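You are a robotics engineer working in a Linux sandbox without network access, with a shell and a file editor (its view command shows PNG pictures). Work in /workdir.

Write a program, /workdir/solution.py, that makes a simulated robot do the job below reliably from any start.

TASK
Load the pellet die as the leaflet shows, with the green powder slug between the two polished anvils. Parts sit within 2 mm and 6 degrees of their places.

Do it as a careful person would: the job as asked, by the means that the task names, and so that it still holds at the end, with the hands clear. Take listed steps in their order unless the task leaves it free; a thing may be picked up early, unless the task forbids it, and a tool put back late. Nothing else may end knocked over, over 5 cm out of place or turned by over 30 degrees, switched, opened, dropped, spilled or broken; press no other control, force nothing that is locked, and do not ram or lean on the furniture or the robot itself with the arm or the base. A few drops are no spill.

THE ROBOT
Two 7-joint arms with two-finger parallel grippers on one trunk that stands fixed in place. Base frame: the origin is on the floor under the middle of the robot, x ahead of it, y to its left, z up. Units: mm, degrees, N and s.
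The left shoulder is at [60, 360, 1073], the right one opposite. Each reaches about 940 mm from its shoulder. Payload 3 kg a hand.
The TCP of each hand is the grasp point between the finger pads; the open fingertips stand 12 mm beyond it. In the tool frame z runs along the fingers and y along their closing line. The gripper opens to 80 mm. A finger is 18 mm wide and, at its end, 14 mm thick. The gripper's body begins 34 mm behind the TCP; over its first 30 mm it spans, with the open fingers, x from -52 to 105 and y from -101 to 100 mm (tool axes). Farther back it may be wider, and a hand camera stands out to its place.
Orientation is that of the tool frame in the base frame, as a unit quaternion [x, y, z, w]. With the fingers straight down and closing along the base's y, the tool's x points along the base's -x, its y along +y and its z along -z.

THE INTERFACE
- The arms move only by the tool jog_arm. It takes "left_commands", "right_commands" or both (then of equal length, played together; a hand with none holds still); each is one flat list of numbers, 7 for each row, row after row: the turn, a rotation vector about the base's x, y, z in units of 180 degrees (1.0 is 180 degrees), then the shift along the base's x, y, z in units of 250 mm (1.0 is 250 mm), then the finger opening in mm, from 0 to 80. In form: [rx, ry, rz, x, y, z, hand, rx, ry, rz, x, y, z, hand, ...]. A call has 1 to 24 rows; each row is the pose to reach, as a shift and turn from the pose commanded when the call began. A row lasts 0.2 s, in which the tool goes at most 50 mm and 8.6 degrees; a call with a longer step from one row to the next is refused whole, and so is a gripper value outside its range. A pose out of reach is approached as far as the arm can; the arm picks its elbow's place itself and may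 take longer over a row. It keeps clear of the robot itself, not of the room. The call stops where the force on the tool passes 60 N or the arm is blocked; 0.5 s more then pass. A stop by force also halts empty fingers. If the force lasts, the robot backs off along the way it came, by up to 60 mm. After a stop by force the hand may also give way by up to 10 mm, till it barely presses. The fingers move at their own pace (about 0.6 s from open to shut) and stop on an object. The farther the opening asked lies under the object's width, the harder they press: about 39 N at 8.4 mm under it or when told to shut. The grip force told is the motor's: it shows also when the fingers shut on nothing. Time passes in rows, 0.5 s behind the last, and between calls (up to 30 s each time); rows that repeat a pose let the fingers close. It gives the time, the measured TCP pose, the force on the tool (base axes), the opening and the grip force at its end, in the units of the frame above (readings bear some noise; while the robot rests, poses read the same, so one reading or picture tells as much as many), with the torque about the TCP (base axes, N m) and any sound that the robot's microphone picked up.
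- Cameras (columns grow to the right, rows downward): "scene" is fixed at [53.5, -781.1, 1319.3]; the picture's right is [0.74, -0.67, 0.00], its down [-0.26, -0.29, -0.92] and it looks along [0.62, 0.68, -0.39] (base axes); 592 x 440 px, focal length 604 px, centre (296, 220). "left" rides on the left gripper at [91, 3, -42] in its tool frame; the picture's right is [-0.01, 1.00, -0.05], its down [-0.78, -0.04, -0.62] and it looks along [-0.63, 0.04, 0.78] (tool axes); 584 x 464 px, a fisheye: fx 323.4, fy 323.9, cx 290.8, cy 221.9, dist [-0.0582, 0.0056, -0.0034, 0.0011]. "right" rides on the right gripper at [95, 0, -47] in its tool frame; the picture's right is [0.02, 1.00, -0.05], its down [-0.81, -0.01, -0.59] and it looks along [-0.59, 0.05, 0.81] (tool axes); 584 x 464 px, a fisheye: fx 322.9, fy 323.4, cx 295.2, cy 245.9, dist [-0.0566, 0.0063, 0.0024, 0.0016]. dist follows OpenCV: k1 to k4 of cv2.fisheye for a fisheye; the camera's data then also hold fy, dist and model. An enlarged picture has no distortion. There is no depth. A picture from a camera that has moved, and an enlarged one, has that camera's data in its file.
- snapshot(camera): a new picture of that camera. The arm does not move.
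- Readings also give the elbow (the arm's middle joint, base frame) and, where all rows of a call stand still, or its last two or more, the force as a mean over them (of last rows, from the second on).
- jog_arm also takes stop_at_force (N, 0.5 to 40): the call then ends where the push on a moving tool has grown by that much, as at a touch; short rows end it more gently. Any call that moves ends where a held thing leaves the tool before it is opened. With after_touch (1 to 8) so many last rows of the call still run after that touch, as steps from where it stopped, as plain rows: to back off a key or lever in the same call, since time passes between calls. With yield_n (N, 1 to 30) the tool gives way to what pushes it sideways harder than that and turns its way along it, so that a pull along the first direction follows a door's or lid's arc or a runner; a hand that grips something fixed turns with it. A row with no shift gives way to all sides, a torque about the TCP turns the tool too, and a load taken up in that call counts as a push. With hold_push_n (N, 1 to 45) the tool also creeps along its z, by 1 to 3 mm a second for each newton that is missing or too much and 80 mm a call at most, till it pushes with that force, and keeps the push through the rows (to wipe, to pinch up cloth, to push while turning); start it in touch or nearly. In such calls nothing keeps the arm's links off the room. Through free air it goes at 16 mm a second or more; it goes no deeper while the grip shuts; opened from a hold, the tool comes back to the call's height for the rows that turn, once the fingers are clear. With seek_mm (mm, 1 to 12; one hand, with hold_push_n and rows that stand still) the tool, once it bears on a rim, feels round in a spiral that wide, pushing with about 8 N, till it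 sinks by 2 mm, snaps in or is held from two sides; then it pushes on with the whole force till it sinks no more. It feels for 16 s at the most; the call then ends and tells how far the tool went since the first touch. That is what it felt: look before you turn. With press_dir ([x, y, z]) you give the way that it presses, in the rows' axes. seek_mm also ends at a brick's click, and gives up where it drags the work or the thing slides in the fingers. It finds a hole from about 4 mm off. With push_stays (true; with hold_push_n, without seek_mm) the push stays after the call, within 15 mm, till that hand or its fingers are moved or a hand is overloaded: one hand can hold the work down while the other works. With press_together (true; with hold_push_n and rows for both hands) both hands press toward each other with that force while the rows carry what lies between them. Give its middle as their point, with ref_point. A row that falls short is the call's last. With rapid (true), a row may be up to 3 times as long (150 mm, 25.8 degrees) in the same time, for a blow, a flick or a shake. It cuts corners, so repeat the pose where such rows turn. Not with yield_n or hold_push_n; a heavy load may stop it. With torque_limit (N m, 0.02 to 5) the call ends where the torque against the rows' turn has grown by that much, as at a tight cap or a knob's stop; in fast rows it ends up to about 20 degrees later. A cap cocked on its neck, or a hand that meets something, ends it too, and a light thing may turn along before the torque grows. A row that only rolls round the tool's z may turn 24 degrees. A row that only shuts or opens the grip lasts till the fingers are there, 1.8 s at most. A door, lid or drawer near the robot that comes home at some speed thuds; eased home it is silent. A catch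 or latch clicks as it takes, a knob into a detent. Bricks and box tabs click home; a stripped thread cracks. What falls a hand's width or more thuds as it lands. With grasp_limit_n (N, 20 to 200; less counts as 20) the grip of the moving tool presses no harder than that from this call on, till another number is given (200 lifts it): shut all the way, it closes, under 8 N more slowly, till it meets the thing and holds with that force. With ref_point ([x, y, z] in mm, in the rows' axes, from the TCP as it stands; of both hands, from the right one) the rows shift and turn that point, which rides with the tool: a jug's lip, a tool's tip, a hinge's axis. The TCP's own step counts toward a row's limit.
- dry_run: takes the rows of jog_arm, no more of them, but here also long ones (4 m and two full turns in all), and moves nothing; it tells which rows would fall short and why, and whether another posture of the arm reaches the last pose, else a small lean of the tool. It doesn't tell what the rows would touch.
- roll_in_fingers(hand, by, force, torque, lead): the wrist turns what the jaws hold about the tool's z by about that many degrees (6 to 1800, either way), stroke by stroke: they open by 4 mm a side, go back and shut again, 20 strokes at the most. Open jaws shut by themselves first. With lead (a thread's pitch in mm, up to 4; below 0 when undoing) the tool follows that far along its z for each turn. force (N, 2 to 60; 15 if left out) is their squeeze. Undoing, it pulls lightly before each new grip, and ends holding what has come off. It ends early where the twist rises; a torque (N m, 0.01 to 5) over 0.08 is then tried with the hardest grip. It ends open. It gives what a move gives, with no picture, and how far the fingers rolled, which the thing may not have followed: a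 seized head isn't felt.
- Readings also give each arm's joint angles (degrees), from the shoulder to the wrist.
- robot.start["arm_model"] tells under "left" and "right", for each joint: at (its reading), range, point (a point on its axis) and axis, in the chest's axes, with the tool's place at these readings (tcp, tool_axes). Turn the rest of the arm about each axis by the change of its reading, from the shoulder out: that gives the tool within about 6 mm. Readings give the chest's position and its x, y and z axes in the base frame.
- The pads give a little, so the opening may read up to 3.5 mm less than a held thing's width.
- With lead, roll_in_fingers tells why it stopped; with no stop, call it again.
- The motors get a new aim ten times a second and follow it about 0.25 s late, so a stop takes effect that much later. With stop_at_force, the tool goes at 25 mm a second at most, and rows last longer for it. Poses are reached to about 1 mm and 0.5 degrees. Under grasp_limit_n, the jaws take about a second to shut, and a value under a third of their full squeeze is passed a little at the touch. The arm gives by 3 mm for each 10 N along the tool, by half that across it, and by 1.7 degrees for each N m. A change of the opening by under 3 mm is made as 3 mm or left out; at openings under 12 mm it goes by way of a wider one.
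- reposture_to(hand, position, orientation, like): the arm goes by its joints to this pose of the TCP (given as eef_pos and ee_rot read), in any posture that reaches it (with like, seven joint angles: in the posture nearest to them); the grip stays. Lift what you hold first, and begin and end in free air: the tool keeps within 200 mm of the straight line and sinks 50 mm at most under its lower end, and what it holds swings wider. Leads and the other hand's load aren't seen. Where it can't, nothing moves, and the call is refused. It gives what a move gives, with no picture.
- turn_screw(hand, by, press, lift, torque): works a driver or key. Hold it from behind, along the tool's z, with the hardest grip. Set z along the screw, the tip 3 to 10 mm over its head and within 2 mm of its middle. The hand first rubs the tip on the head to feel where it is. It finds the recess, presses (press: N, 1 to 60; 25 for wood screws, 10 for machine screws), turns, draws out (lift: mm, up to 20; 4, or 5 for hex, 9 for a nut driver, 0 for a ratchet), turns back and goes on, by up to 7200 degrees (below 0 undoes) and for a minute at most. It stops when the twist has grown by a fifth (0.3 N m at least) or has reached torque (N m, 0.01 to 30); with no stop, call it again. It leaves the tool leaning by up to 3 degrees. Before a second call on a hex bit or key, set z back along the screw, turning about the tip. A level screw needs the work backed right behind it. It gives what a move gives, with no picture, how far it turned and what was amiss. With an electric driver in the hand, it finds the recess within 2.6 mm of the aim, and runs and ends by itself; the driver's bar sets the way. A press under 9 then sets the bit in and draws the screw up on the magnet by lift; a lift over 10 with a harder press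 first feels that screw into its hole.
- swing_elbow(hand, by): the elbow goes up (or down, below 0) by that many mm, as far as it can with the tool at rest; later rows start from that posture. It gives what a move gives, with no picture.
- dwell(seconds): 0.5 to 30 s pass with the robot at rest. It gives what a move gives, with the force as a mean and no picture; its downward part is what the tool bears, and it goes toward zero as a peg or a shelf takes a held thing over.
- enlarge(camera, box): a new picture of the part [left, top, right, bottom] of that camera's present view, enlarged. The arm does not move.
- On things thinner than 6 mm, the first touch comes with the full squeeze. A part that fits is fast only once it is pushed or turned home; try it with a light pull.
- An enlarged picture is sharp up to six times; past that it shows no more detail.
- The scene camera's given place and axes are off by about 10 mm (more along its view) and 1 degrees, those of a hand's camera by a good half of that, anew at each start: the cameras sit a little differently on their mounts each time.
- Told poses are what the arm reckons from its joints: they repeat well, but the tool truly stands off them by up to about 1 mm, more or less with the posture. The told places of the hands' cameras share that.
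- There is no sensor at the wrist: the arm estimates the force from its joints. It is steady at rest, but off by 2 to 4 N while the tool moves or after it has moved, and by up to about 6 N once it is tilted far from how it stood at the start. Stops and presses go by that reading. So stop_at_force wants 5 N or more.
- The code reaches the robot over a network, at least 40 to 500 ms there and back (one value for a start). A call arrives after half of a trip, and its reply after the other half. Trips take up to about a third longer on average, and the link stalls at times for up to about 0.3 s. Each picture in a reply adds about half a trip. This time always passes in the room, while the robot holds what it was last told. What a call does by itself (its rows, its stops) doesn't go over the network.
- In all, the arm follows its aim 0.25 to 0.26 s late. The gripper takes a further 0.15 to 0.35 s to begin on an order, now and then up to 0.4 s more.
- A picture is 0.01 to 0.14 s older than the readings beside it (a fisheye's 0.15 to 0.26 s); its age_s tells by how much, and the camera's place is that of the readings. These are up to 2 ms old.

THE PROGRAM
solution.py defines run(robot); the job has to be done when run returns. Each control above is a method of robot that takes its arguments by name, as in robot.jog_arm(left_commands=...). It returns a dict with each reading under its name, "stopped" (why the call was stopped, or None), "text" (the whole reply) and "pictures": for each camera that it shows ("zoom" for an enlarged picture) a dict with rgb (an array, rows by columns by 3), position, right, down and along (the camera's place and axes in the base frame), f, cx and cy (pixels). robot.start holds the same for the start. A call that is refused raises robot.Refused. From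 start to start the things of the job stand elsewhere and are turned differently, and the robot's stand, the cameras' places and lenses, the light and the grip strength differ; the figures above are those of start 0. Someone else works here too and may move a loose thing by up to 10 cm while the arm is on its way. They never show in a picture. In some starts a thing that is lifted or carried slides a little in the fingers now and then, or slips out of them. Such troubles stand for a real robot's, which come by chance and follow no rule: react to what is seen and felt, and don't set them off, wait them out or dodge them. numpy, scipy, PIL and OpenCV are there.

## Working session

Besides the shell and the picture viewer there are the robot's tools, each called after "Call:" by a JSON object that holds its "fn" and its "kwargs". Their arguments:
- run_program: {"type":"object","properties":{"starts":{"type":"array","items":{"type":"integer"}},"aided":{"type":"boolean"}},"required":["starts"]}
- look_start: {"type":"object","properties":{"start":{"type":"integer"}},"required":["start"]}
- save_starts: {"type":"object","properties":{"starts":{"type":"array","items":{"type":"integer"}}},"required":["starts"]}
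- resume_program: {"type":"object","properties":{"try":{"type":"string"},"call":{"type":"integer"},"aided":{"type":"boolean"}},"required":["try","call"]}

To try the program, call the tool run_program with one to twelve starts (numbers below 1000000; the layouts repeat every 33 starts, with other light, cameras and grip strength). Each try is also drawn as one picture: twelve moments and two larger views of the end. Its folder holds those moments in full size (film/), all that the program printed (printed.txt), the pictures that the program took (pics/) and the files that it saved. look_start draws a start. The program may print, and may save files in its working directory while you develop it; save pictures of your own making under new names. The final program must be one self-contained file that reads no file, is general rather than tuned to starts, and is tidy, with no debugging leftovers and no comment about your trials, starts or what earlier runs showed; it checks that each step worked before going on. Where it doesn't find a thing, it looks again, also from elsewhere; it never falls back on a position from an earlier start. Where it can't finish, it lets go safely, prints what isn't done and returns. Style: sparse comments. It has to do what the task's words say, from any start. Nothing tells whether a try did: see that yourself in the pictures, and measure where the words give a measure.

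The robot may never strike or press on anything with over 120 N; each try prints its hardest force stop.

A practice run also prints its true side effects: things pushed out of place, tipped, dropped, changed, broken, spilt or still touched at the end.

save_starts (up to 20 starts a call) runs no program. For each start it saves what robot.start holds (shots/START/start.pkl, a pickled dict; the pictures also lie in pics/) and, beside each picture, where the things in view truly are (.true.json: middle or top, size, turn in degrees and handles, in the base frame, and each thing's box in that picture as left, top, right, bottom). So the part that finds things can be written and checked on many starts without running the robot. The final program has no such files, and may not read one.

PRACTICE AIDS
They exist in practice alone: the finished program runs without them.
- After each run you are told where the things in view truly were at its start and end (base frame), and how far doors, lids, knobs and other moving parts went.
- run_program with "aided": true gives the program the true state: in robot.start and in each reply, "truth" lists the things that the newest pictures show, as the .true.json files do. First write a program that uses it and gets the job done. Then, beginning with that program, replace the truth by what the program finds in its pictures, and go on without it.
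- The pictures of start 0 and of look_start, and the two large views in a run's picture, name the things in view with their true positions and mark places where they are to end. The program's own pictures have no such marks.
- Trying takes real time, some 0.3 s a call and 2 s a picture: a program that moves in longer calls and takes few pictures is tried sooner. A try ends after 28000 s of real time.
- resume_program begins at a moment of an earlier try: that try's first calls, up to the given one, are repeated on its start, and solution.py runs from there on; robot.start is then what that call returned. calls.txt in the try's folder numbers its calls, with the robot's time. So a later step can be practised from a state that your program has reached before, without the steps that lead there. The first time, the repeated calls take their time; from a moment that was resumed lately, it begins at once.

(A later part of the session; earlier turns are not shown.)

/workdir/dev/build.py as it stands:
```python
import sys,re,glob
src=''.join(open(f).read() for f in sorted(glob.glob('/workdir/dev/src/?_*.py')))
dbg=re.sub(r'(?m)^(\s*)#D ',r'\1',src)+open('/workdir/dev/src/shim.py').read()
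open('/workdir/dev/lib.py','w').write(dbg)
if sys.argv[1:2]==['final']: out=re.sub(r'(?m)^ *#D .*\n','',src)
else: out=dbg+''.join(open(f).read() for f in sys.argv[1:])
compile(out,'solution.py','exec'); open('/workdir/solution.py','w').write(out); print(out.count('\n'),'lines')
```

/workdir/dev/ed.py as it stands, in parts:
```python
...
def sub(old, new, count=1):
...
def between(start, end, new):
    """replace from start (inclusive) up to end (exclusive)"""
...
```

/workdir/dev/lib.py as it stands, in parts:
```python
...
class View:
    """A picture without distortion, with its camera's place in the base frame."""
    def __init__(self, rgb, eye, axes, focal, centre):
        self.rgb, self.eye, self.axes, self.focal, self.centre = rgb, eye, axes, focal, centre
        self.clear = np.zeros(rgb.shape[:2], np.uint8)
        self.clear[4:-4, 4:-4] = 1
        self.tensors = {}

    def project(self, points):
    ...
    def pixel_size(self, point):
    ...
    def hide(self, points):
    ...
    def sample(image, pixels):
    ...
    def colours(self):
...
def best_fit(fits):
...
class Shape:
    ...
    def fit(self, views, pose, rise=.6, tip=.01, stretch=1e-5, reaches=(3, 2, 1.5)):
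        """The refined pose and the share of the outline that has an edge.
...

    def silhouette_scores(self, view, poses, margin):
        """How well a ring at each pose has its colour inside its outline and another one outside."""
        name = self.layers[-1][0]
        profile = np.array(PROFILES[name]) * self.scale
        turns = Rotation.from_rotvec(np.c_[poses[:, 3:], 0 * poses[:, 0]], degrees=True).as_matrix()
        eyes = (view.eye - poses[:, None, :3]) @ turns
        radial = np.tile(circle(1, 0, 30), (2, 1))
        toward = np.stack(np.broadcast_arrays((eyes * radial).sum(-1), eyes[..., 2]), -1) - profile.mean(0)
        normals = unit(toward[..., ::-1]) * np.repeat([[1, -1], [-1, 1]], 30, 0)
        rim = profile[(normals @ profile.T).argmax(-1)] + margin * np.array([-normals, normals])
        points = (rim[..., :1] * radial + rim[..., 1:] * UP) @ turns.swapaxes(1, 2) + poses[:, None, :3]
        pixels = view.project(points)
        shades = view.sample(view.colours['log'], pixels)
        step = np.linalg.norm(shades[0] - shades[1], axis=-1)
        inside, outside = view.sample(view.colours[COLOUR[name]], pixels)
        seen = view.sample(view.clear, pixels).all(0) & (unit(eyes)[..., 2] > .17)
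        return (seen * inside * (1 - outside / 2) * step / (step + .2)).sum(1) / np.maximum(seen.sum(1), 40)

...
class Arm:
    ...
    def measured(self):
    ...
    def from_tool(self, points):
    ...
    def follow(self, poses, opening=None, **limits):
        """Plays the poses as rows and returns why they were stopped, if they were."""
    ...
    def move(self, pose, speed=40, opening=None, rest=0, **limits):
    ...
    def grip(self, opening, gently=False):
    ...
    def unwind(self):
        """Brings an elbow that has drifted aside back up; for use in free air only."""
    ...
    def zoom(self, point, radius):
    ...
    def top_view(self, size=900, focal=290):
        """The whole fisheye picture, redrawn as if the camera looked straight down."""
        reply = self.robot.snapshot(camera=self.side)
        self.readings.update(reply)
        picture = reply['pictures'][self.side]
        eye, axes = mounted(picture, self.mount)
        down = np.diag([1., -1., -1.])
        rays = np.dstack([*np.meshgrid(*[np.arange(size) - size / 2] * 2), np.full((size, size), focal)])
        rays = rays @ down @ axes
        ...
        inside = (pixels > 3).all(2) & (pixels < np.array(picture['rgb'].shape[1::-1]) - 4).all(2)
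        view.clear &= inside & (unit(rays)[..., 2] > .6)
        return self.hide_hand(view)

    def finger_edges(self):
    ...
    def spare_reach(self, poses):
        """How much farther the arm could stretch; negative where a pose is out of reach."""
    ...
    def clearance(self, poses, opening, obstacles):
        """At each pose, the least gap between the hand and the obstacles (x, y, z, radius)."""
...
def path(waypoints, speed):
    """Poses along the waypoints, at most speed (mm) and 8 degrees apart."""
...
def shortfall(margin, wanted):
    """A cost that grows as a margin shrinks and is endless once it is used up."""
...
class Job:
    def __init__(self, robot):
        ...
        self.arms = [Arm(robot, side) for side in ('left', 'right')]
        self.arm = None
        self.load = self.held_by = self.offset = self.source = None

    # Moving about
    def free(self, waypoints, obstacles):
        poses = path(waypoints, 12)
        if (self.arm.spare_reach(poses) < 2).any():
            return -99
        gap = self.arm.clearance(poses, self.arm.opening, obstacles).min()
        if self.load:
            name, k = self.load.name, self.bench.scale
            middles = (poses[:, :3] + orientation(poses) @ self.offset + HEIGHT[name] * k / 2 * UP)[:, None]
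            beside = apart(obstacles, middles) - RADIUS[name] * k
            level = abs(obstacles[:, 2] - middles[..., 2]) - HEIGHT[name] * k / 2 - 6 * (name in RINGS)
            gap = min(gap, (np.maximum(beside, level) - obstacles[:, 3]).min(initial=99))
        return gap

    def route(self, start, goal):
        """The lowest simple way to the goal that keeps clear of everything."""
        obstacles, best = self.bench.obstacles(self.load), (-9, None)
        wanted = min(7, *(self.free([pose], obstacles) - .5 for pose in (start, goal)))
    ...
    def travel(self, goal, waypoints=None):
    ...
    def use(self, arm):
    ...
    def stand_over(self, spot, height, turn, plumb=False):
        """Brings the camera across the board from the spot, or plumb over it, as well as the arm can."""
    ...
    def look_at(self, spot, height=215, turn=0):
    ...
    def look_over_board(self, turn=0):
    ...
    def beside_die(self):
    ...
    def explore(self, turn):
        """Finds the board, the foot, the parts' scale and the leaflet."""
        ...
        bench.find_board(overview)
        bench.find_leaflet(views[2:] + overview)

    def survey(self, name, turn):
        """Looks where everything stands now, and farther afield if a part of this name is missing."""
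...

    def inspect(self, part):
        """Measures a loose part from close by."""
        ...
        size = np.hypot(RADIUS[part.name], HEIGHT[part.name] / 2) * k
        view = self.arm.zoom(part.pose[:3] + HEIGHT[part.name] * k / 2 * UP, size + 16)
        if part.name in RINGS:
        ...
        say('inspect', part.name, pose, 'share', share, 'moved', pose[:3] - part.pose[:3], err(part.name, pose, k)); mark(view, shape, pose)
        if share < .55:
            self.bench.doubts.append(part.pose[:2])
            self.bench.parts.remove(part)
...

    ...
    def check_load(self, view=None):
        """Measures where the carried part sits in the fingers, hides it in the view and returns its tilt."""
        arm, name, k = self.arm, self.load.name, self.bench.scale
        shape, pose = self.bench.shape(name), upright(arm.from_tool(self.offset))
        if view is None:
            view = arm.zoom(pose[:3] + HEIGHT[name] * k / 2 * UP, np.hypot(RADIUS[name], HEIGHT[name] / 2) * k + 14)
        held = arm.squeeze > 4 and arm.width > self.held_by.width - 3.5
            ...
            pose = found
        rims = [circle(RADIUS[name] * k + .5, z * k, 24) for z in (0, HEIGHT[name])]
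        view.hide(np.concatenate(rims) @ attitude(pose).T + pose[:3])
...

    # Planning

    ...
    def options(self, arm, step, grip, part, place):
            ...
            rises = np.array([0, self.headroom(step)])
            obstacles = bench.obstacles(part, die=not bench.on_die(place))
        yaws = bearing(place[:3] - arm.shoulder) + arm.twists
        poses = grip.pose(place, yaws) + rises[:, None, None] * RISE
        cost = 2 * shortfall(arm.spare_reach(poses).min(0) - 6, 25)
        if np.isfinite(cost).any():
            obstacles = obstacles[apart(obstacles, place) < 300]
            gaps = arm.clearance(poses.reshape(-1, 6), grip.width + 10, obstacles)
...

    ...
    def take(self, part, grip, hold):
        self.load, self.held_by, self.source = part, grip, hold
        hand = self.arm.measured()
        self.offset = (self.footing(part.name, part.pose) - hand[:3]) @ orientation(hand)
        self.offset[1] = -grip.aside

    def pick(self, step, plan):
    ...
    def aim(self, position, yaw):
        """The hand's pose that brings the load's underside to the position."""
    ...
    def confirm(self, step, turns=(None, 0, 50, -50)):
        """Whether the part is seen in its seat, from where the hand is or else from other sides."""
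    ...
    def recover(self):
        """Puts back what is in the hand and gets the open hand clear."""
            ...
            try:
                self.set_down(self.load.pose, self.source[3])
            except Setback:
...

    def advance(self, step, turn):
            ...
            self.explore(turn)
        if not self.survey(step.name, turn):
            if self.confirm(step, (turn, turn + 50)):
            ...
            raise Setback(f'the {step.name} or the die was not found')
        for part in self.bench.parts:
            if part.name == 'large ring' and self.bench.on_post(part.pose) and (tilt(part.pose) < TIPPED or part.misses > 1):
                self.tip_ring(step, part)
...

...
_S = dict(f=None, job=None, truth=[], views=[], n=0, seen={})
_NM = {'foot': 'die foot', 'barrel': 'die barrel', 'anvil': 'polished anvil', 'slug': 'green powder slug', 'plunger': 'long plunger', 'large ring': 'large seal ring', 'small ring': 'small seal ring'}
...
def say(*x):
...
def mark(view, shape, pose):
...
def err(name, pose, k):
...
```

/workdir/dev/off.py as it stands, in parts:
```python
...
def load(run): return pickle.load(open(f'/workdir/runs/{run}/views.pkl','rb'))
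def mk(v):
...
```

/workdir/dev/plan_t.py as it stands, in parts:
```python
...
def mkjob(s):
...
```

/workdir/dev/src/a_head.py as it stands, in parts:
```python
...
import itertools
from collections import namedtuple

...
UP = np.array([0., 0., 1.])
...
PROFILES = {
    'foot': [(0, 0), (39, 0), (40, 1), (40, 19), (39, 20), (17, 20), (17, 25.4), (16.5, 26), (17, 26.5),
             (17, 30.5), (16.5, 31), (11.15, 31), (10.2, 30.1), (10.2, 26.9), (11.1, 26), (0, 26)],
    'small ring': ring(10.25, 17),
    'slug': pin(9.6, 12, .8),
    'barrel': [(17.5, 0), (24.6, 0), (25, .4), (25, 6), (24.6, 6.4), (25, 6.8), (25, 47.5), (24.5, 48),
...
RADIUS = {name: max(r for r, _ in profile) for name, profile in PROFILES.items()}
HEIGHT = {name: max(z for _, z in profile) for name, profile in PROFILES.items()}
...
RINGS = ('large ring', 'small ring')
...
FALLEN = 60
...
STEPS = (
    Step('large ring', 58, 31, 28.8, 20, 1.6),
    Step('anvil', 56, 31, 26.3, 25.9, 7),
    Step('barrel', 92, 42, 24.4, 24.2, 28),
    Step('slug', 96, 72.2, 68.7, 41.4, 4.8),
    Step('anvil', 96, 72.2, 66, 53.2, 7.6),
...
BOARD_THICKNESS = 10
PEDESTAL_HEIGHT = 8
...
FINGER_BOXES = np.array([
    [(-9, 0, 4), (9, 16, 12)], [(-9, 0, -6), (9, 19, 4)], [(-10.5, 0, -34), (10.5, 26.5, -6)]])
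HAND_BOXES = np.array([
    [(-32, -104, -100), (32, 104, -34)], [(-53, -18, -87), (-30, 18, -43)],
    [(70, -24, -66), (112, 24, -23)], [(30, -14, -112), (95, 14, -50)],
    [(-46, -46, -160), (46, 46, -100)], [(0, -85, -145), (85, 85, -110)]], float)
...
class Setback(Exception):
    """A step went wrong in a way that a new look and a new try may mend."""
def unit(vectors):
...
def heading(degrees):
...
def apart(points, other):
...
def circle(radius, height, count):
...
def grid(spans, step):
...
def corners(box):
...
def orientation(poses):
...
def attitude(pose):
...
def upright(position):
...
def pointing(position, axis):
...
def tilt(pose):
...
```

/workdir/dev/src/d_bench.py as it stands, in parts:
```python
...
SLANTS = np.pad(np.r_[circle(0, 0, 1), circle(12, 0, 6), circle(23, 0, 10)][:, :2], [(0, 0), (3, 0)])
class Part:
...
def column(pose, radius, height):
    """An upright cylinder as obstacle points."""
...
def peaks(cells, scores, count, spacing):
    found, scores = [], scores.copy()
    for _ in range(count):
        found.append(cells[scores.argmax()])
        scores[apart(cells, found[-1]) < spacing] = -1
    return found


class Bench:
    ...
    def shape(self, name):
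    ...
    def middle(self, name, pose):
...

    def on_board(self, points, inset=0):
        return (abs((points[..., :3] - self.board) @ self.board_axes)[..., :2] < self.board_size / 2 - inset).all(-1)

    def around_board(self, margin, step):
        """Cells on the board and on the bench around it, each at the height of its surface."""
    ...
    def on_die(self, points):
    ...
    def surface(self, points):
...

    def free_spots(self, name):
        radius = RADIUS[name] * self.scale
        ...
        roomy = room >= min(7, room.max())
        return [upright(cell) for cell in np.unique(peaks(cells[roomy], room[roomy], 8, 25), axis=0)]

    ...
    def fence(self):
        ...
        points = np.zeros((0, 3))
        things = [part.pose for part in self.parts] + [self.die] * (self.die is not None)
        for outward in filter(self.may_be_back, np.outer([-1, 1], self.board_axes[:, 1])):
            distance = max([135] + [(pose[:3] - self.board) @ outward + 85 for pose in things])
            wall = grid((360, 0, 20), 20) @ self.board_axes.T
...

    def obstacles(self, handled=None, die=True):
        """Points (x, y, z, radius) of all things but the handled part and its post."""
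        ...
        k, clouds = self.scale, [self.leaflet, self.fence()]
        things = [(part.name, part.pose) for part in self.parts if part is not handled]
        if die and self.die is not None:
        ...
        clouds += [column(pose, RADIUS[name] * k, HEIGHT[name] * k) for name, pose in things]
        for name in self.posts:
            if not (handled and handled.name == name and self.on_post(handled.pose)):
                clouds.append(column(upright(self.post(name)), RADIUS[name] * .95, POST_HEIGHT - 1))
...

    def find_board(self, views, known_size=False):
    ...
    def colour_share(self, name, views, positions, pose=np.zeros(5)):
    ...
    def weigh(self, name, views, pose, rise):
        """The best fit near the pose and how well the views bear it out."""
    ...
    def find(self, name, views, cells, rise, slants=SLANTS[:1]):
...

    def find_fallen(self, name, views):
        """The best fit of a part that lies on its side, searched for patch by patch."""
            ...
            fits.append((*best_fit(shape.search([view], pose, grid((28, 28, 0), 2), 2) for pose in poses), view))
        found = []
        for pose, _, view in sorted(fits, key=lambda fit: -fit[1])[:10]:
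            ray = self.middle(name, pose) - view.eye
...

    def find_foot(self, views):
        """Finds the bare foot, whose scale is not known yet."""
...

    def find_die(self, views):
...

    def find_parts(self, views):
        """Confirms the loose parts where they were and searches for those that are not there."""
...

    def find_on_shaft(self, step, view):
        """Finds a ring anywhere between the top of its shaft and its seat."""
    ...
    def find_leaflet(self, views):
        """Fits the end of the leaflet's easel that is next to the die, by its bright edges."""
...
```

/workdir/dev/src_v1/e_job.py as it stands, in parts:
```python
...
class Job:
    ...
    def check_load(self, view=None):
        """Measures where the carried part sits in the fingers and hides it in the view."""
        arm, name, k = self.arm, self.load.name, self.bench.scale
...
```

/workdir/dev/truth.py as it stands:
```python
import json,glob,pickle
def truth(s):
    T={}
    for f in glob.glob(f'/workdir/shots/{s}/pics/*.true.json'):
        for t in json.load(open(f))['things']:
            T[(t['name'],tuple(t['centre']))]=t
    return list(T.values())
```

View /workdir/dev/m1.png

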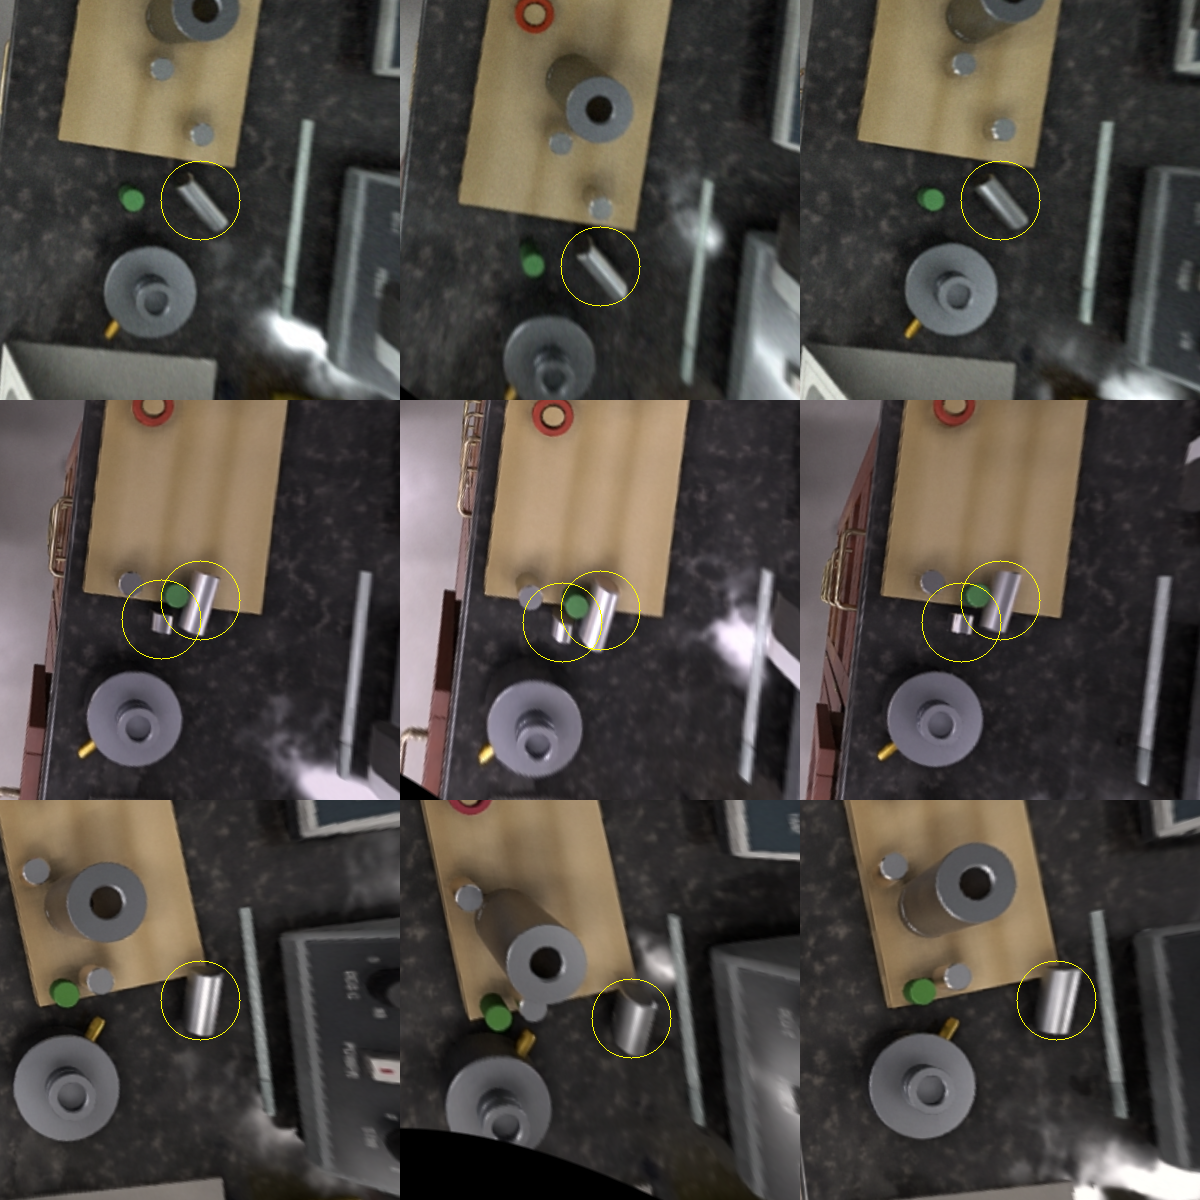

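```bash
cd /workdir/dev && cat > e2.py <<'EOF'
from ed import *
between('''    def find_fallen(self, name, views):''', '''    def find_foot(self, views):''', '')
sub('''        self.tensors = {}
''', '''        self.tensors, self.stand = {}, None
''')
sub('''        view.clear &= inside & (unit(rays)[..., 2] > .6)
''', '''        view.clear &= inside & (unit(rays)[..., 2] > .6)
        view.stand = self.pose
''')
sub('''    def silhouette_scores(self''', '''    def locate_fallen(self, views, spot):
        """Finds a part near a spot on the ground, whether it stands or lies."""
        name, pixel = self.layers[0][0], views[0].pixel_size(spot)
        radius, height = RADIUS[name] * self.scale, HEIGHT[name] * self.scale
        lying = [pointing(spot + radius * UP - height / 2 * axis, axis)
                 for axis in heading(np.arange(0, 360 if name == 'barrel' else 180, 10))]
        rough = [self.search(views, pose, grid((18, 18, 6), 2), round(1.5 / pixel)) for pose in [upright(spot)] + lying]
        reaches = np.array([2.5, 2, 1.5, 1, .6, .4]) / pixel
        #D say('fallen', np.array([r[1] for r in rough]) * 100)
        return best_fit(self.fit(views, pose, 5, 15, reaches=reaches)
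                        for pose, _ in rough[:1] + sorted(rough[1:], key=lambda fit: fit[1])[-3:])

    def silhouette_scores(self''')

between('''    def find_parts(self, views):''', '''    def find_on_shaft(''', '''    def missing(self):
        wanted = Counter(step.name for step in STEPS[len(self.layers) - 1:])
        return sorted((wanted - Counter(part.name for part in self.parts)).elements(), key=list(PROFILES).index)

    def find_parts(self, views):
        """Confirms the loose parts where they were and searches for those that are not there."""
        for part in list(self.parts):
            score, pose = self.weigh(part.name, views, part.pose, 1)
            #D say('weigh', part.name, score, err(part.name, pose, self.scale))
            part.pose = np.r_[pose[:2], part.pose[2:]]
            if score < .3:
                self.parts.remove(part)
        for name in self.missing():
            self.find_part(name, views)

    def vacant_cells(self, name):
        cells, is_ring = self.around_board(220, 2), name in RINGS
        for other, pose in [('foot', self.die)] * (not is_ring) + [(part.name, part.pose) for part in self.parts]:
            cells = cells[apart(cells, pose) / self.scale > RADIUS[other] + RADIUS[name] - (12 if is_ring else 3)]
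        return np.c_[cells[:, :2], self.surface(cells) + is_ring * PEDESTAL_HEIGHT / 2]

    def find_part(self, name, views):
        """Searches the board, and for a ring the bench too; there, much else looks like a steel part."""
        cells, is_ring = self.vacant_cells(name), name in RINGS
        areas = [self.on_board(cells, -5)] + [~self.on_board(cells)] * is_ring
        slants = [SLANTS[:1]] + [SLANTS[1:]] * (name in self.posts)
        for area, slant in itertools.product(areas, slants):
            score, pose = self.find(name, views, cells[area], 6 if is_ring else 2, slant)
            if score > .3:
                if is_ring and name not in self.posts:
                    self.posts[name] = (pose[:3] - self.board) @ self.board_axes * [1, 1, 0]
                if not tilt(pose):
                    pose[2] = self.surface(pose)
                return self.parts.append(Part(name, pose))

    def suspects(self, name, earlier, views):
        """Spots where something has turned up since the earlier views, and one that looks like the part."""
        cells = self.around_board(260, 3)
        cells[:, 2] = self.surface(cells)
        changes = []
        for old, new in zip(earlier, views):
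            differs = np.linalg.norm(new.colours['log'] - old.colours['log'], axis=2) > .3
            blots = cv2.GaussianBlur(differs * (1 - new.colours['wood']), (0, 0), 7)
            known = View(new.rgb, new.eye, new.axes, new.focal, new.centre)
            for other, pose in self.things()[1:]:
                known.hide(self.hull(other, pose))
            pixels = new.project(cells + 10 * UP)
            changes.append(new.sample(np.dstack([blots, 1 + 0 * blots]) * (new.clear & known.clear)[..., None], pixels[:, None])[:, 0])
        change, seen = np.sum(changes, 0).T
        scores = change / (seen + 1) * .7 ** sum(apart(cells, doubt) < 20 for doubt in self.doubts)
        spots = peaks(cells[scores > .2], scores[scores > .2], 3, 30) if scores.max() > .2 else []
        #D say('suspects', [(np.r_[s - self.die[:3]], scores[apart(cells, s).argmin()], err(name, upright(s), self.scale)) for s in spots])
        return spots + [self.find(name, views, self.vacant_cells(name), 2)[1][:3]]

''')
sub('from collections import namedtuple', 'from collections import Counter, namedtuple')
sub('''    for _ in range(count):
        found.append(cells[scores.argmax()])
        scores[apart(cells, found[-1]) < spacing] = -1
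    return found
''', '''    while len(found) < count and len(cells):
        found.append(cells[scores.argmax()])
        others = apart(cells, found[-1]) >= spacing
        cells, scores = cells[others], scores[others]
    return found
''')
sub('    found, scores = [], scores.copy()\n', '    found = []\n')
sub(" if scores.max() > .2 else []", "")
sub("np.unique(peaks(cells[roomy], room[roomy], 8, 25), axis=0)", "peaks(cells[roomy], room[roomy], 8, 25)")
sub('''    def on_board(self, points, inset=0):
''', '''    def hull(self, name, pose):
        rims = [circle(RADIUS[name] * self.scale + .5, z * self.scale, 24) for z in (0, HEIGHT[name])]
        return np.concatenate(rims) @ attitude(pose).T + pose[:3]

    def on_board(self, points, inset=0):
''')
sub('''    def obstacles(self, handled=None, die=True):''', '''    def things(self, handled=None, die=True):
        """The names and poses of the die's layers and of the loose parts."""
        layers = self.layers if die and self.die is not None else []
        return ([(name, upright(self.die[:3] + z * self.scale * UP)) for name, z in layers]
                + [(part.name, part.pose) for part in self.parts if part is not handled])

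    def obstacles(self, handled=None, die=True):''')
between('''        things = [(part.name, part.pose) for part in self.parts if part is not handled]''', '''        for name in self.posts:
            if not (handled''', '''        clouds += [column(pose, RADIUS[name] * k, HEIGHT[name] * k) for name, pose in self.things(handled, die)]
''')
sub('''        things = [part.pose for part in self.parts] + [self.die] * (self.die is not None)
''', '')
sub("@ outward + 85 for pose in things]", "@ outward + 85 for _, pose in self.things()]")
sub('''    def free_spots(self, name):''', '''    def grounded(self, poses, opening):
        """At each pose, whether the hand would meet the bench or the board."""
        half = np.concatenate([corners(box) for box in HAND_BOXES] + [corners(FINGER_BOXES[0]) + [0, opening / 2, -3]])
        points = poses[..., None, :3] + np.r_[half, half * [1, -1, 1]] @ orientation(poses).swapaxes(-1, -2)
        raised = self.board is not None and self.on_board(points, -2)
        return (points[..., 2] < self.level + BOARD_THICKNESS * raised + .5).any(-1)

    def free_spots(self, name):''')

# job
sub('''        self.arm = None
        self.load = self.held_by = self.offset = self.source = None
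''', '''        self.arm, self.first_views = None, []
        # The load's underside (offset) and axis are kept in tool axes.
        self.load = self.held_by = self.offset = self.axis = self.source_yaw = None
''')
between('''        if (self.arm.spare_reach(poses) < 2).any():''', '''        return gap

    def route''', '''        if (self.arm.spare_reach(poses) < 2).any():
            return -99
        gap = self.arm.clearance(poses, self.arm.opening, obstacles).min()
        if self.bench.grounded(poses[1:], self.arm.opening).any():
            gap = min(gap, -2)
        if self.load:
            name, k = self.load.name, self.bench.scale
            radius, half, axes = RADIUS[name] * k, HEIGHT[name] * k / 2, orientation(poses) @ self.axis
            middles = (poses[:, :3] + orientation(poses) @ self.offset + half * axes)[:, None]
            cos, sin = axes[:, 2:], np.hypot(axes[:, :1], axes[:, 1:2])
            beside = apart(obstacles, middles) - np.hypot(radius, half * sin)
            level = abs(obstacles[:, 2] - middles[..., 2]) - half * cos - radius * sin - 6 * (name in RINGS)
            gap = min(gap, (np.maximum(beside, level) - obstacles[:, 3]).min(initial=99))
''')
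sub("if self.bench.grounded(poses[1:], self.arm.opening).any():", "if self.bench.grounded(poses, self.arm.opening)[1:].any():")
sub('''        bench.find_leaflet(views[2:] + overview)
''', '''        bench.find_leaflet(views[2:] + overview)
        self.first_views = overview + views[:4]
''')
between('''    def survey(self, name, turn):''', '''    def inspect(self, part):''', '''    def survey(self, turn):
        """Looks where everything stands now, and from farther afield if something is missing."""
        bench = self.bench
        self.arm.opening = 80
        views = self.look_over_board(turn)
        self.arm.unwind()
        bench.find_board(views, known_size=True)
        across = bench.board_axes[:, 1]
        for spot in (None, self.beside_die(), bench.board + 90 * across, bench.board - 90 * across):
            if spot is not None:
                views.append(self.look_at(spot, turn=turn))
            die_found = bench.find_die(views)
            bench.find_parts(views)
            if die_found and not bench.missing():
                return
        if not die_found:
            raise Setback('the die was not found')

    def search(self, name, turn):
        """Takes the first pictures again and looks closely at what is new in them."""
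        bench, views = self.bench, []
        self.use(self.arms[0])
        self.arm.opening = 80
        for view in self.first_views:
            with contextlib.suppress(Setback):
                self.travel(view.stand)
                views.append((view, self.arm.top_view()))
        for spot in bench.suspects(name, *zip(*views)) if views else []:
            zooms = []
            for aside in (-50, 50):
                self.stand_over(spot, 170, turn + aside)
                zooms.append(self.arm.zoom(spot + 12 * UP, HEIGHT[name] / 2 + 28))
            pose, share = bench.shape(name).locate_fallen(zooms, spot)
            #D say('SEARCH', name, 'share', share, pose, err(name, pose, bench.scale)); [mark(z, bench.shape(name), pose) for z in zooms]
            if share > .5 and bench.colour_share(name, zooms, pose[None, :3], pose)[0] > .25:
                return bench.parts.append(Part(name, pose if tilt(pose) > 6 else upright(pose)))
            bench.doubts.append(spot)

''')
sub('''        view = self.arm.zoom(part.pose[:3] + HEIGHT[part.name] * k / 2 * UP, size + 16)''', '''        view = self.arm.zoom(self.bench.middle(part.name, part.pose), size + 16)''')
sub('''        if share < .55:
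            self.bench.doubts''', '''        if share < (.4 if tilt(pose) > FALLEN else .55):
            self.bench.doubts''')
sub('''        shape, pose = self.bench.shape(name), upright(arm.from_tool(self.offset))
        if view is None:
            view = arm.zoom(pose[:3] + HEIGHT[name] * k / 2 * UP, np.hypot''', '''        shape = self.bench.shape(name)
        pose = pointing(arm.from_tool(self.offset), orientation(arm.measured()) @ self.axis)
        if view is None:
            view = arm.zoom(self.bench.middle(name, pose), np.hypot''')
between('''        rims = [circle(RADIUS[name] * k + .5, z * k, 24)''', '''    # Planning''', '''        view.hide(self.bench.hull(name, pose))

''')
sub("sits in the fingers, hides it in the view and returns its tilt.", "sits in the fingers and hides it in the view.")
sub('''            obstacles = bench.obstacles(part, die=not bench.on_die(place))
''', '''            obstacles = bench.obstacles(part, die=not (step.name in RINGS and bench.on_die(place)))
''')
sub('''        cost = 2 * shortfall(arm.spare_reach(poses).min(0) - 6, 25)
''', '''        cost = 2 * shortfall(arm.spare_reach(poses).min(0) - 6, 25)
        cost[bench.grounded(poses[0], grip.width + 10)] = np.inf
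''')
sub('''        self.load, self.held_by, self.source = part, grip, hold
        hand = self.arm.measured()
''', '''        self.load, self.held_by, self.source_yaw = part, grip, hold[3]
        hand = self.arm.measured()
        self.axis = (UP if part.name in RINGS else attitude(part.pose) @ UP) @ orientation(hand)
''')
sub("self.source[3]", "self.source_yaw")
between('''        if not self.survey(step.name, turn):''', '''        for part in self.bench.parts:
            if part.name == 'large ring\'''', '''        self.survey(turn)
        if step.name in self.bench.missing() and self.confirm(step, (turn, turn + 50)):
            return True
        for name in self.bench.missing():
            if name not in RINGS:
                self.search(name, turn)
        if step.name in self.bench.missing():
            raise Setback(f'the {step.name} was not found')
''')
EOF
python3 e2.py && cat > x_fall.py <<'EOF'
def _drop(job, step, rng, spin):
    b = job.bench; k = b.scale
    plan = job.plan(step); job.use(plan.arm); job.pick(step, plan); arm = job.arm
    goal = job.aim(b.die[:3] + step.hover * k * UP, plan.place_yaw)
    P = path(job.route(arm.pose, goal), 12); d = apart(P, goal); want = rng.uniform(75, 130)
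    P = P[:max(2, np.argmax(d < want))]; arm.follow(list(P[::3]) + [P[-1]])
    arm.move(arm.pose + [0, 0, 14 if spin else 0, rng.uniform(-30, 30), spin, 0], rest=1)
    arm.grip(plan.grip.width + 14); job.load = None; b.parts.remove(plan.part)
    arm.move(np.r_[arm.pose[:2], b.level + 200, arm.pose[3], 0, 0])
def experiment(job):
    rng = np.random.default_rng(int(abs(job.arms[0].pose[0]) * 10))
    job.explore(0); job.survey(0)
    b = job.bench
    for step, spin in ((STEPS[5], 28), (STEPS[4], 58), (STEPS[3], 62)):
        try:
            _drop(job, step, rng, spin)
            job.search(step.name, 0)
            say('X', step.name, [(np.array(t['centre']) - b.die[:3], t['tilt'], bool(b.on_board(np.array(t['centre'])))) for t in job.look_at(job.beside_die()).rec['truth'] if t['name'] == _NM[step.name]])
        except Setback as e:
            say('X setback', e); job.recover()
    _pk.dump({key: v for key, v in b.__dict__.items() if key != 'parts'}, open('bench.pkl', 'wb'))
EOF
python3 build.py x_fall.py
```

```text
1610 lines
```

Call:
{"fn": "run_program", "kwargs": {"starts": [34,35,36,42], "aided": true}}

```text
start 34: the program ran to its end; ended at 94 s after 75 calls; force stops 0; side effects: none; picture: runs/053_start34/film.png
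truly, at the start (base frame, mm): die foot middle [682.0, -168.0, 872.0], turned -14.0 degrees; large seal ring middle [687.0, 146.0, 877.0], turned -169.0 degrees; polished anvil middle [772.0, 0.0, 875.0], turned 179.0 degrees; die barrel middle [761.0, 171.0, 892.0], turned -177.0 degrees; green powder slug middle [681.0, -18.0, 873.0], turned 153.0 degrees; polished anvil middle [712.0, -74.0, 875.0], turned 157.0 degrees; long plunger middle [763.0, -76.0, 893.0], turned -144.0 degrees; small seal ring middle [692.0, 72.0, 877.0], turned 3.0 degrees; die leaflet middle [688.0, -484.0, 988.0], turned -94.0 degrees; die parts board middle [734.0, 48.0, 867.0], turned -87.0 degrees; balance power switch middle [888.0, 158.0, 906.0], turned to -7.0 degrees (shut -7.0, open 7.0); balance tare button middle [891.0, 16.0, 907.0], slid to -0.0 (shut 0.0, open 3.0); hot plate stirrer speed dial middle [905.0, -235.0, 913.0], turned to 22.0 degrees (shut 0.0, open 240.0); glass rod middle [859.0, -151.0, 859.0], turned -92.0 degrees; hot plate stirrer power switch middle [908.0, -183.0, 905.0], turned to -7.0 degrees (shut -7.0, open 7.0); hot plate stirrer heat dial middle [909.0, -131.0, 913.0], turned to 82.8 degrees (shut 0.0, open 240.0)
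truly, at the end (base frame, mm): die foot middle [682.0, -168.0, 872.0], turned -14.0 degrees; large seal ring middle [687.0, 146.0, 877.0], turned -169.0 degrees; polished anvil middle [772.0, 0.0, 875.0], turned 179.0 degrees; die barrel middle [761.0, 171.0, 892.0], turned -177.0 degrees; green powder slug middle [682.0, -18.0, 873.0], turned 153.0 degrees; polished anvil middle [712.0, -74.0, 875.0], turned 157.0 degrees; long plunger middle [751.0, -159.0, 866.0], turned -154.0 degrees; small seal ring middle [692.0, 72.0, 877.0], turned 3.0 degrees; die parts board middle [734.0, 48.0, 867.0], turned -87.0 degrees; glass rod middle [859.0, -151.0, 859.0], turned -92.0 degrees; balance tare button middle [891.0, 16.0, 907.0], slid to -0.0 (shut 0.0, open 3.0); hot plate stirrer heat dial middle [909.0, -131.0, 913.0], turned to 82.8 degrees (shut 0.0, open 240.0); hot plate stirrer power switch middle [908.0, -183.0, 905.0], turned to -7.0 degrees (shut -7.0, open 7.0); hot plate stirrer speed dial middle [905.0, -235.0, 913.0], turned to 22.0 degrees (shut 0.0, open 240.0); main bench first top drawer middle [769.0, -63.0, 683.0], slid to 28.3 (shut 0.0, open 370.0); balance power switch middle [888.0, 158.0, 906.0], turned to -7.0 degrees (shut -7.0, open 7.0)
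truly, parts that move: balance power switch turns from -7 (shut) to 7 (open) degrees: -7 at the start, -7 to -7 on the way, -7 at the end; balance tare button slides from 0 (shut) to 3 (open) mm: -0 at the start, -0 to -0 on the way, -0 at the end; hot plate stirrer speed dial turns from 0 (shut) to 240 (open) degrees: 22 at the start, 22 to 22 on the way, 22 at the end; hot plate stirrer power switch turns from -7 (shut) to 7 (open) degrees: -7 at the start, -7 to -7 on the way, -7 at the end; hot plate stirrer heat dial turns from 0 (shut) to 240 (open) degrees: 82.8 at the start, 82.8 to 82.8 on the way, 82.8 at the end; balance pan slides from -1 (shut) to 6 (open) mm: 0 at the start, 0 to 0 on the way, 0 at the end; main bench first top drawer slides from 0 (shut) to 370 (open) mm: 28.3 at the start, 28.3 to 28.3 on the way, 28.3 at the end
 line 179, in sample
    return cv2.remap(image, table, None, cv2.INTER_LINEAR).reshape(pixels.shape[:-1] + image.shape[2:])
           ~~~~~~~~~^^^^^^^^^^^^^^^^^^^^^^^^^^^^^^^^^^^^^^
cv2.error: OpenCV(4.12.0) /io/opencv/modules/imgproc/src/imgwarp.cpp:1713: error: (-215:Assertion failed) dst.cols < SHRT_MAX && dst.rows < SHRT_MAX && src.cols < SHRT_MAX && src.rows < SHRT_MAX in function 'remap'

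start 35: the program ran to its end; ended at 80 s after 55 calls; force stops 0; side effects: die ram is still touched; picture: runs/053_start35/film.png
truly, at the start (base frame, mm): die foot middle [706.0, -221.0, 860.0], turned 143.0 degrees; large seal ring middle [710.0, 159.0, 864.0], turned -2.0 degrees; polished anvil middle [681.0, 35.0, 862.0], turned 156.0 degrees; die barrel middle [790.0, 159.0, 878.0], turned 3.0 degrees; green powder slug middle [678.0, -48.0, 860.0], turned -68.0 degrees; polished anvil middle [784.0, 26.0, 862.0], turned 152.0 degrees; long plunger middle [747.0, -56.0, 879.0], turned 133.0 degrees; small seal ring middle [698.0, 81.0, 864.0], turned 171.0 degrees; die leaflet middle [662.0, -489.0, 978.0], turned -95.0 degrees; die parts board middle [735.0, 46.0, 855.0], turned -99.0 degrees; balance power switch middle [952.0, 126.0, 892.0], turned to -7.0 degrees (shut -7.0, open 7.0); balance tare button middle [939.0, -5.0, 892.0], slid to -0.0 (shut 0.0, open 3.0); chalk suspension tube middle [862.0, -350.0, 897.0], turned -97.0 degrees
truly, at the end (base frame, mm): die foot middle [706.0, -221.0, 860.0], turned 143.0 degrees; large seal ring middle [710.0, 159.0, 864.0], turned -3.0 degrees; polished anvil middle [681.0, 35.0, 862.0], turned 156.0 degrees; die barrel middle [790.0, 159.0, 878.0], turned 3.0 degrees; green powder slug middle [678.0, -48.0, 860.0], turned -68.0 degrees; polished anvil middle [784.0, 26.0, 862.0], turned 152.0 degrees; long plunger middle [747.0, -57.0, 896.0], turned 133.0 degrees; small seal ring middle [698.0, 81.0, 864.0], turned 171.0 degrees; die parts board middle [735.0, 46.0, 855.0], turned -99.0 degrees; glass rod middle [849.0, -161.0, 849.0], turned -97.0 degrees; hot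 plate stirrer heat dial middle [905.0, -147.0, 900.0], turned to 107.9 degrees (shut 0.0, open 240.0); balance tare button middle [939.0, -5.0, 892.0], slid to -0.0 (shut 0.0, open 3.0); hot plate stirrer power switch middle [901.0, -197.0, 892.0], turned to -7.0 degrees (shut -7.0, open 7.0); hot plate stirrer speed dial middle [894.0, -246.0, 900.0], turned to 6.0 degrees (shut 0.0, open 240.0); main bench first top drawer middle [795.0, -69.0, 673.0], slid to 0.0 (shut 0.0, open 370.0); balance power switch middle [952.0, 126.0, 892.0], turned to -7.0 degrees (shut -7.0, open 7.0)
truly, parts that move: balance power switch turns from -7 (shut) to 7 (open) degrees: -7 at the start, -7 to -7 on the way, -7 at the end; balance tare button slides from 0 (shut) to 3 (open) mm: -0 at the start, -0 to -0 on the way, -0 at the end; hot plate stirrer heat dial turns from 0 (shut) to 240 (open) degrees: 107.9 at the start, 107.9 to 107.9 on the way, 107.9 at the end; hot plate stirrer power switch turns from -7 (shut) to 7 (open) degrees: -7 at the start, -7 to -7 on the way, -7 at the end; balance pan slides from -1 (shut) to 6 (open) mm: -0 at the start, -0 to -0 on the way, -0 at the end; hot plate stirrer speed dial turns from 0 (shut) to 240 (open) degrees: 6 at the start, 6 to 6 on the way, 6 at the end; main bench first top drawer slides from 0 (shut) to 370 (open) mm: 0 at the start, 0 to 0 on the way, 0 at the end
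^^^^^^^^^^^^
  File "solution.py", line 431, in follow
    reply = self.robot.jog_arm(**{self.side + '_commands': rows.ravel().tolist()}, **limits)
           ~~~~~~~~~~~~^^
Refused: row 2 steps farther than a row can; nothing moved

start 36: the program ran to its end; ended at 89 s after 77 calls; force stops 0; side effects: none; picture: runs/053_start36/film.png
truly, at the start (base frame, mm): die foot middle [749.0, -226.0, 867.0], turned -104.0 degrees; large seal ring middle [724.0, 97.0, 870.0], turned -151.0 degrees; polished anvil middle [714.0, -28.0, 868.0], turned -149.0 degrees; die barrel middle [794.0, 76.0, 885.0], turned 122.0 degrees; green powder slug middle [793.0, -60.0, 866.0], turned -47.0 degrees; polished anvil middle [731.0, -122.0, 868.0], turned -105.0 degrees; long plunger middle [788.0, -118.0, 886.0], turned 112.0 degrees; small seal ring middle [720.0, 16.0, 870.0], turned 4.0 degrees; die parts board middle [761.0, -13.0, 860.0], turned -91.0 degrees; die leaflet middle [781.0, -523.0, 983.0], turned -91.0 degrees
truly, at the end (base frame, mm): die foot middle [749.0, -226.0, 867.0], turned -104.0 degrees; large seal ring middle [724.0, 97.0, 870.0], turned -151.0 degrees; polished anvil middle [714.0, -28.0, 868.0], turned -149.0 degrees; die barrel middle [794.0, 76.0, 885.0], turned 122.0 degrees; green powder slug middle [793.0, -60.0, 866.0], turned -47.0 degrees; polished anvil middle [731.0, -122.0, 868.0], turned -105.0 degrees; long plunger middle [763.0, -136.0, 886.0], turned 110.0 degrees; small seal ring middle [720.0, 16.0, 870.0], turned 4.0 degrees; die parts board middle [761.0, -13.0, 860.0], turned -91.0 degrees; glass rod middle [929.0, -177.0, 854.0], turned -91.0 degrees; hot plate stirrer heat dial middle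 [979.0, -156.0, 907.0], turned to 81.5 degrees (shut 0.0, open 240.0); hot plate stirrer power switch middle [979.0, -208.0, 900.0], turned to -7.0 degrees (shut -7.0, open 7.0); balance tare button middle [997.0, -17.0, 901.0], slid to -0.0 (shut 0.0, open 3.0); hot plate stirrer speed dial middle [977.0, -260.0, 907.0], turned to 222.1 degrees (shut 0.0, open 240.0); main bench first top drawer middle [866.0, -90.0, 678.0], slid to 0.0 (shut 0.0, open 370.0); balance power switch middle [998.0, 123.0, 900.0], turned to -7.0 degrees (shut -7.0, open 7.0)
truly, parts that move: balance tare button slides from 0 (shut) to 3 (open) mm: -0 at the start, -0 to -0 on the way, -0 at the end; hot plate stirrer heat dial turns from 0 (shut) to 240 (open) degrees: 81.5 at the start, 81.5 to 81.5 on the way, 81.5 at the end; balance power switch turns from -7 (shut) to 7 (open) degrees: -7 at the start, -7 to -7 on the way, -7 at the end; hot plate stirrer power switch turns from -7 (shut) to 7 (open) degrees: -7 at the start, -7 to -7 on the way, -7 at the end; hot plate stirrer speed dial turns from 0 (shut) to 240 (open) degrees: 222.1 at the start, 222.1 to 222.1 on the way, 222.1 at the end; main bench first top drawer slides from 0 (shut) to 370 (open) mm: 0 at the start, 0 to 0 on the way, 0 at the end
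 line 179, in sample
    return cv2.remap(image, table, None, cv2.INTER_LINEAR).reshape(pixels.shape[:-1] + image.shape[2:])
           ~~~~~~~~~^^^^^^^^^^^^^^^^^^^^^^^^^^^^^^^^^^^^^^
cv2.error: OpenCV(4.12.0) /io/opencv/modules/imgproc/src/imgwarp.cpp:1713: error: (-215:Assertion failed) dst.cols < SHRT_MAX && dst.rows < SHRT_MAX && src.cols < SHRT_MAX && src.rows < SHRT_MAX in function 'remap'

start 42: the program ran to its end; ended at 73 s after 69 calls; force stops 0; side effects: none; picture: runs/053_start42/film.png
truly, at the start (base frame, mm): die foot middle [621.0, -174.0, 868.0], turned 130.0 degrees; large seal ring middle [652.0, 180.0, 873.0], turned 174.0 degrees; polished anvil middle [618.0, 32.0, 870.0], turned -126.0 degrees; die barrel middle [717.0, 155.0, 887.0], turned -137.0 degrees; green powder slug middle [705.0, 49.0, 868.0], turned 14.0 degrees; polished anvil middle [637.0, -25.0, 870.0], turned 162.0 degrees; long plunger middle [717.0, -24.0, 888.0], turned 69.0 degrees; small seal ring middle [642.0, 103.0, 873.0], turned -4.0 degrees; die parts board middle [682.0, 70.0, 863.0], turned -97.0 degrees; die leaflet middle [669.0, -470.0, 984.0], turned -95.0 degrees; balance power switch middle [934.0, 152.0, 900.0], turned to -7.0 degrees (shut -7.0, open 7.0); balance tare button middle [920.0, 17.0, 900.0], slid to -0.0 (shut 0.0, open 3.0); chalk suspension tube middle [850.0, -326.0, 904.0], turned -96.0 degrees; chalk suspension tube middle [841.0, -401.0, 904.0], turned -96.0 degrees
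truly, at the end (base frame, mm): die foot middle [621.0, -174.0, 868.0], turned 130.0 degrees; large seal ring middle [652.0, 180.0, 873.0], turned 174.0 degrees; polished anvil middle [618.0, 32.0, 870.0], turned -126.0 degrees; die barrel middle [717.0, 155.0, 887.0], turned -137.0 degrees; green powder slug middle [705.0, 49.0, 868.0], turned 14.0 degrees; polished anvil middle [637.0, -25.0, 870.0], turned 162.0 degrees; long plunger middle [682.0, -63.0, 888.0], turned 66.0 degrees; small seal ring middle [642.0, 103.0, 873.0], turned -4.0 degrees; die parts board middle [682.0, 70.0, 863.0], turned -97.0 degrees; glass rod middle [836.0, -138.0, 855.0], turned -96.0 degrees; hot plate stirrer heat dial middle [890.0, -123.0, 907.0], turned to 82.9 degrees (shut 0.0, open 240.0); hot plate stirrer power switch middle [886.0, -174.0, 899.0], turned to -7.0 degrees (shut -7.0, open 7.0); balance tare button middle [920.0, 17.0, 900.0], slid to -0.0 (shut 0.0, open 3.0); hot plate stirrer speed dial middle [879.0, -224.0, 907.0], turned to 178.1 degrees (shut 0.0, open 240.0); main bench first top drawer middle [780.0, -46.0, 679.0], slid to 0.0 (shut 0.0, open 370.0); balance power switch middle [934.0, 152.0, 900.0], turned to -7.0 degrees (shut -7.0, open 7.0)
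truly, parts that move: balance power switch turns from -7 (shut) to 7 (open) degrees: -7 at the start, -7 to -7 on the way, -7 at the end; balance tare button slides from 0 (shut) to 3 (open) mm: -0 at the start, -0 to -0 on the way, -0 at the end; hot plate stirrer heat dial turns from 0 (shut) to 240 (open) degrees: 82.9 at the start, 82.9 to 82.9 on the way, 82.9 at the end; hot plate stirrer power switch turns from -7 (shut) to 7 (open) degrees: -7 at the start, -7 to -7 on the way, -7 at the end; hot plate stirrer speed dial turns from 0 (shut) to 240 (open) degrees: 178.1 at the start, 178.1 to 178.1 on the way, 178.1 at the end; main bench first top drawer slides from 0 (shut) to 370 (open) mm: 0 at the start, 0 to 0 on the way, 0 at the end
 line 179, in sample
    return cv2.remap(image, table, None, cv2.INTER_LINEAR).reshape(pixels.shape[:-1] + image.shape[2:])
           ~~~~~~~~~^^^^^^^^^^^^^^^^^^^^^^^^^^^^^^^^^^^^^^
cv2.error: OpenCV(4.12.0) /io/opencv/modules/imgproc/src/imgwarp.cpp:1713: error: (-215:Assertion failed) dst.cols < SHRT_MAX && dst.rows < SHRT_MAX && src.cols < SHRT_MAX && src.rows < SHRT_MAX in function 'remap'
```

```bash
cd /workdir/dev && cat > e3.py <<'EOF'
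from ed import *
between('''    def suspects(self, name, earlier, views):''', '''    def find_on_shaft(''', '''    def novelties(self, pairs):
        """Spots where something unknown has turned up between the old and the new view of each pair."""
        cells = self.around_board(260, 5)
        cells[:, 2] = self.surface(cells)
        change = seen = np.zeros(len(cells))
        for old, new in pairs:
            for name, pose in self.things()[1:]:
                new.hide(self.hull(name, pose))
            differs = np.linalg.norm(new.colours['log'] - old.colours['log'], axis=2) > .3
            blots = cv2.GaussianBlur(differs * new.clear * (1 - new.colours['wood']), (0, 0), 7)
            pixels = new.project(cells + 10 * UP)
            change, seen = change + new.sample(blots * new.clear, pixels), seen + new.sample(new.clear, pixels)
        scores = change / (seen + 1) * .7 ** sum(apart(cells, doubt) < 20 for doubt in self.doubts)
        #D say('novelties', [(s - self.die[:3], scores[apart(cells, s).argmin()]) for s in peaks(cells, scores, 4, 30)])
        return peaks(cells[scores > .2], scores[scores > .2], 3, 30)

''')
sub('''        bench, views = self.bench, []
        self.use(self.arms[0])''', '''        bench, pairs = self.bench, []
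        self.use(self.arms[0])''')
sub('''                views.append((view, self.arm.top_view()))
        for spot in bench.suspects(name, *zip(*views)) if views else []:
''', '''                pairs.append((view, self.arm.top_view()))
        spots = bench.novelties(pairs)
        if pairs:
            spots.append(bench.find(name, [new for _, new in pairs], bench.vacant_cells(name), 2)[1][:3])
        for spot in spots:
''')
EOF
python3 e3.py && sed -i 's/arm.follow(list(P\[::3\]) + \[P\[-1\]\])/arm.follow(list(P))/; s/(STEPS\[5\], 28)/(STEPS[5], 40)/' x_fall.py && python3 build.py x_fall.py && cat ../runs/053_start34/out.txt | tail -8 | cut -c1-100; python3 - <<'EOF'
from plan_t import *
lib._S['f']=sys.stdout
for s in (34,36,42):
    j=mkjob(s-33); b=j.bench; L=load(f'053_start{s}'); b.parts=[p for p in b.parts if p.name!='plunger']
    tops=[v for v in L if v['focal']==290]
    new=tops[-5:]; old=[min(tops[:8],key=lambda o:np.linalg.norm(o['eye']-v['eye'])) for v in new]
    print([np.linalg.norm(o['eye']-v['eye']).round(1) for o,v in zip(old,new)], [np.array(t['centre'])-b.die[:3] for t in new[-1]['truth'] if t['name']=='long plunger'])
    P=[(mk(o),mk(v)) for o,v in zip(old,new)]
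    sp=b.novelties(P); t=time.time(); print(b.shape('plunger').locate_fallen([p[1] for p in P[-2:]],sp[0]),time.time()-t)
EOF
```

```text
1610 lines
    changes.append(new.sample(np.dstack([blots, 1 + 0 * blots]) * (new.clear & known.clear)[..., Non
                   ~~~~~~~~~~^^^^^^^^^^^^^^^^^^^^^^^^^^^^^^^^^^^^^^^^^^^^^^^^^^^^^^^^^^^^^^^^^^^^^^^
  File "solution.py", line 179, in sample
    return cv2.remap(image, table, None, cv2.INTER_LINEAR).reshape(pixels.shape[:-1] + image.shape[2
           ~~~~~~~~~^^^^^^^^^^^^^^^^^^^^^^^^^^^^^^^^^^^^^^
cv2.error: OpenCV(4.12.0) /io/opencv/modules/imgproc/src/imgwarp.cpp:1713: error: (-215:Assertion fa

94 #18 cpu 10.75
[np.float64(1.0), np.float64(0.4), np.float64(0.8), np.float64(0.5), np.float64(0.5)] [array([71.2, 18.9, 10.5])]
0 #-1 novelties [[[69.7 25.4 0.0] 0.806] [[48.4 49.3 0.0] 0.731] [[81.2 -4.0 0.0] 0.721] [[78.1 55.9 0.0] 0.434]]
0 #-1 fallen [16.8 25.3 26.5 25.7 23.9 21.7 19.3 16.8 17.2 21.4 41.3 47.1 60.6 63.5 45.5 44.0 29.0 26.5 19.9]
(array([ 763. , -184.2,  863.6,  -81.3,  -37.8]), np.float64(0.5146520146520146)) 1.0910062789916992Traceback (most recent call last):
  File "<stdin>", line 4, in <module>
AttributeError: 'NoneType' object has no attribute 'bench'
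```

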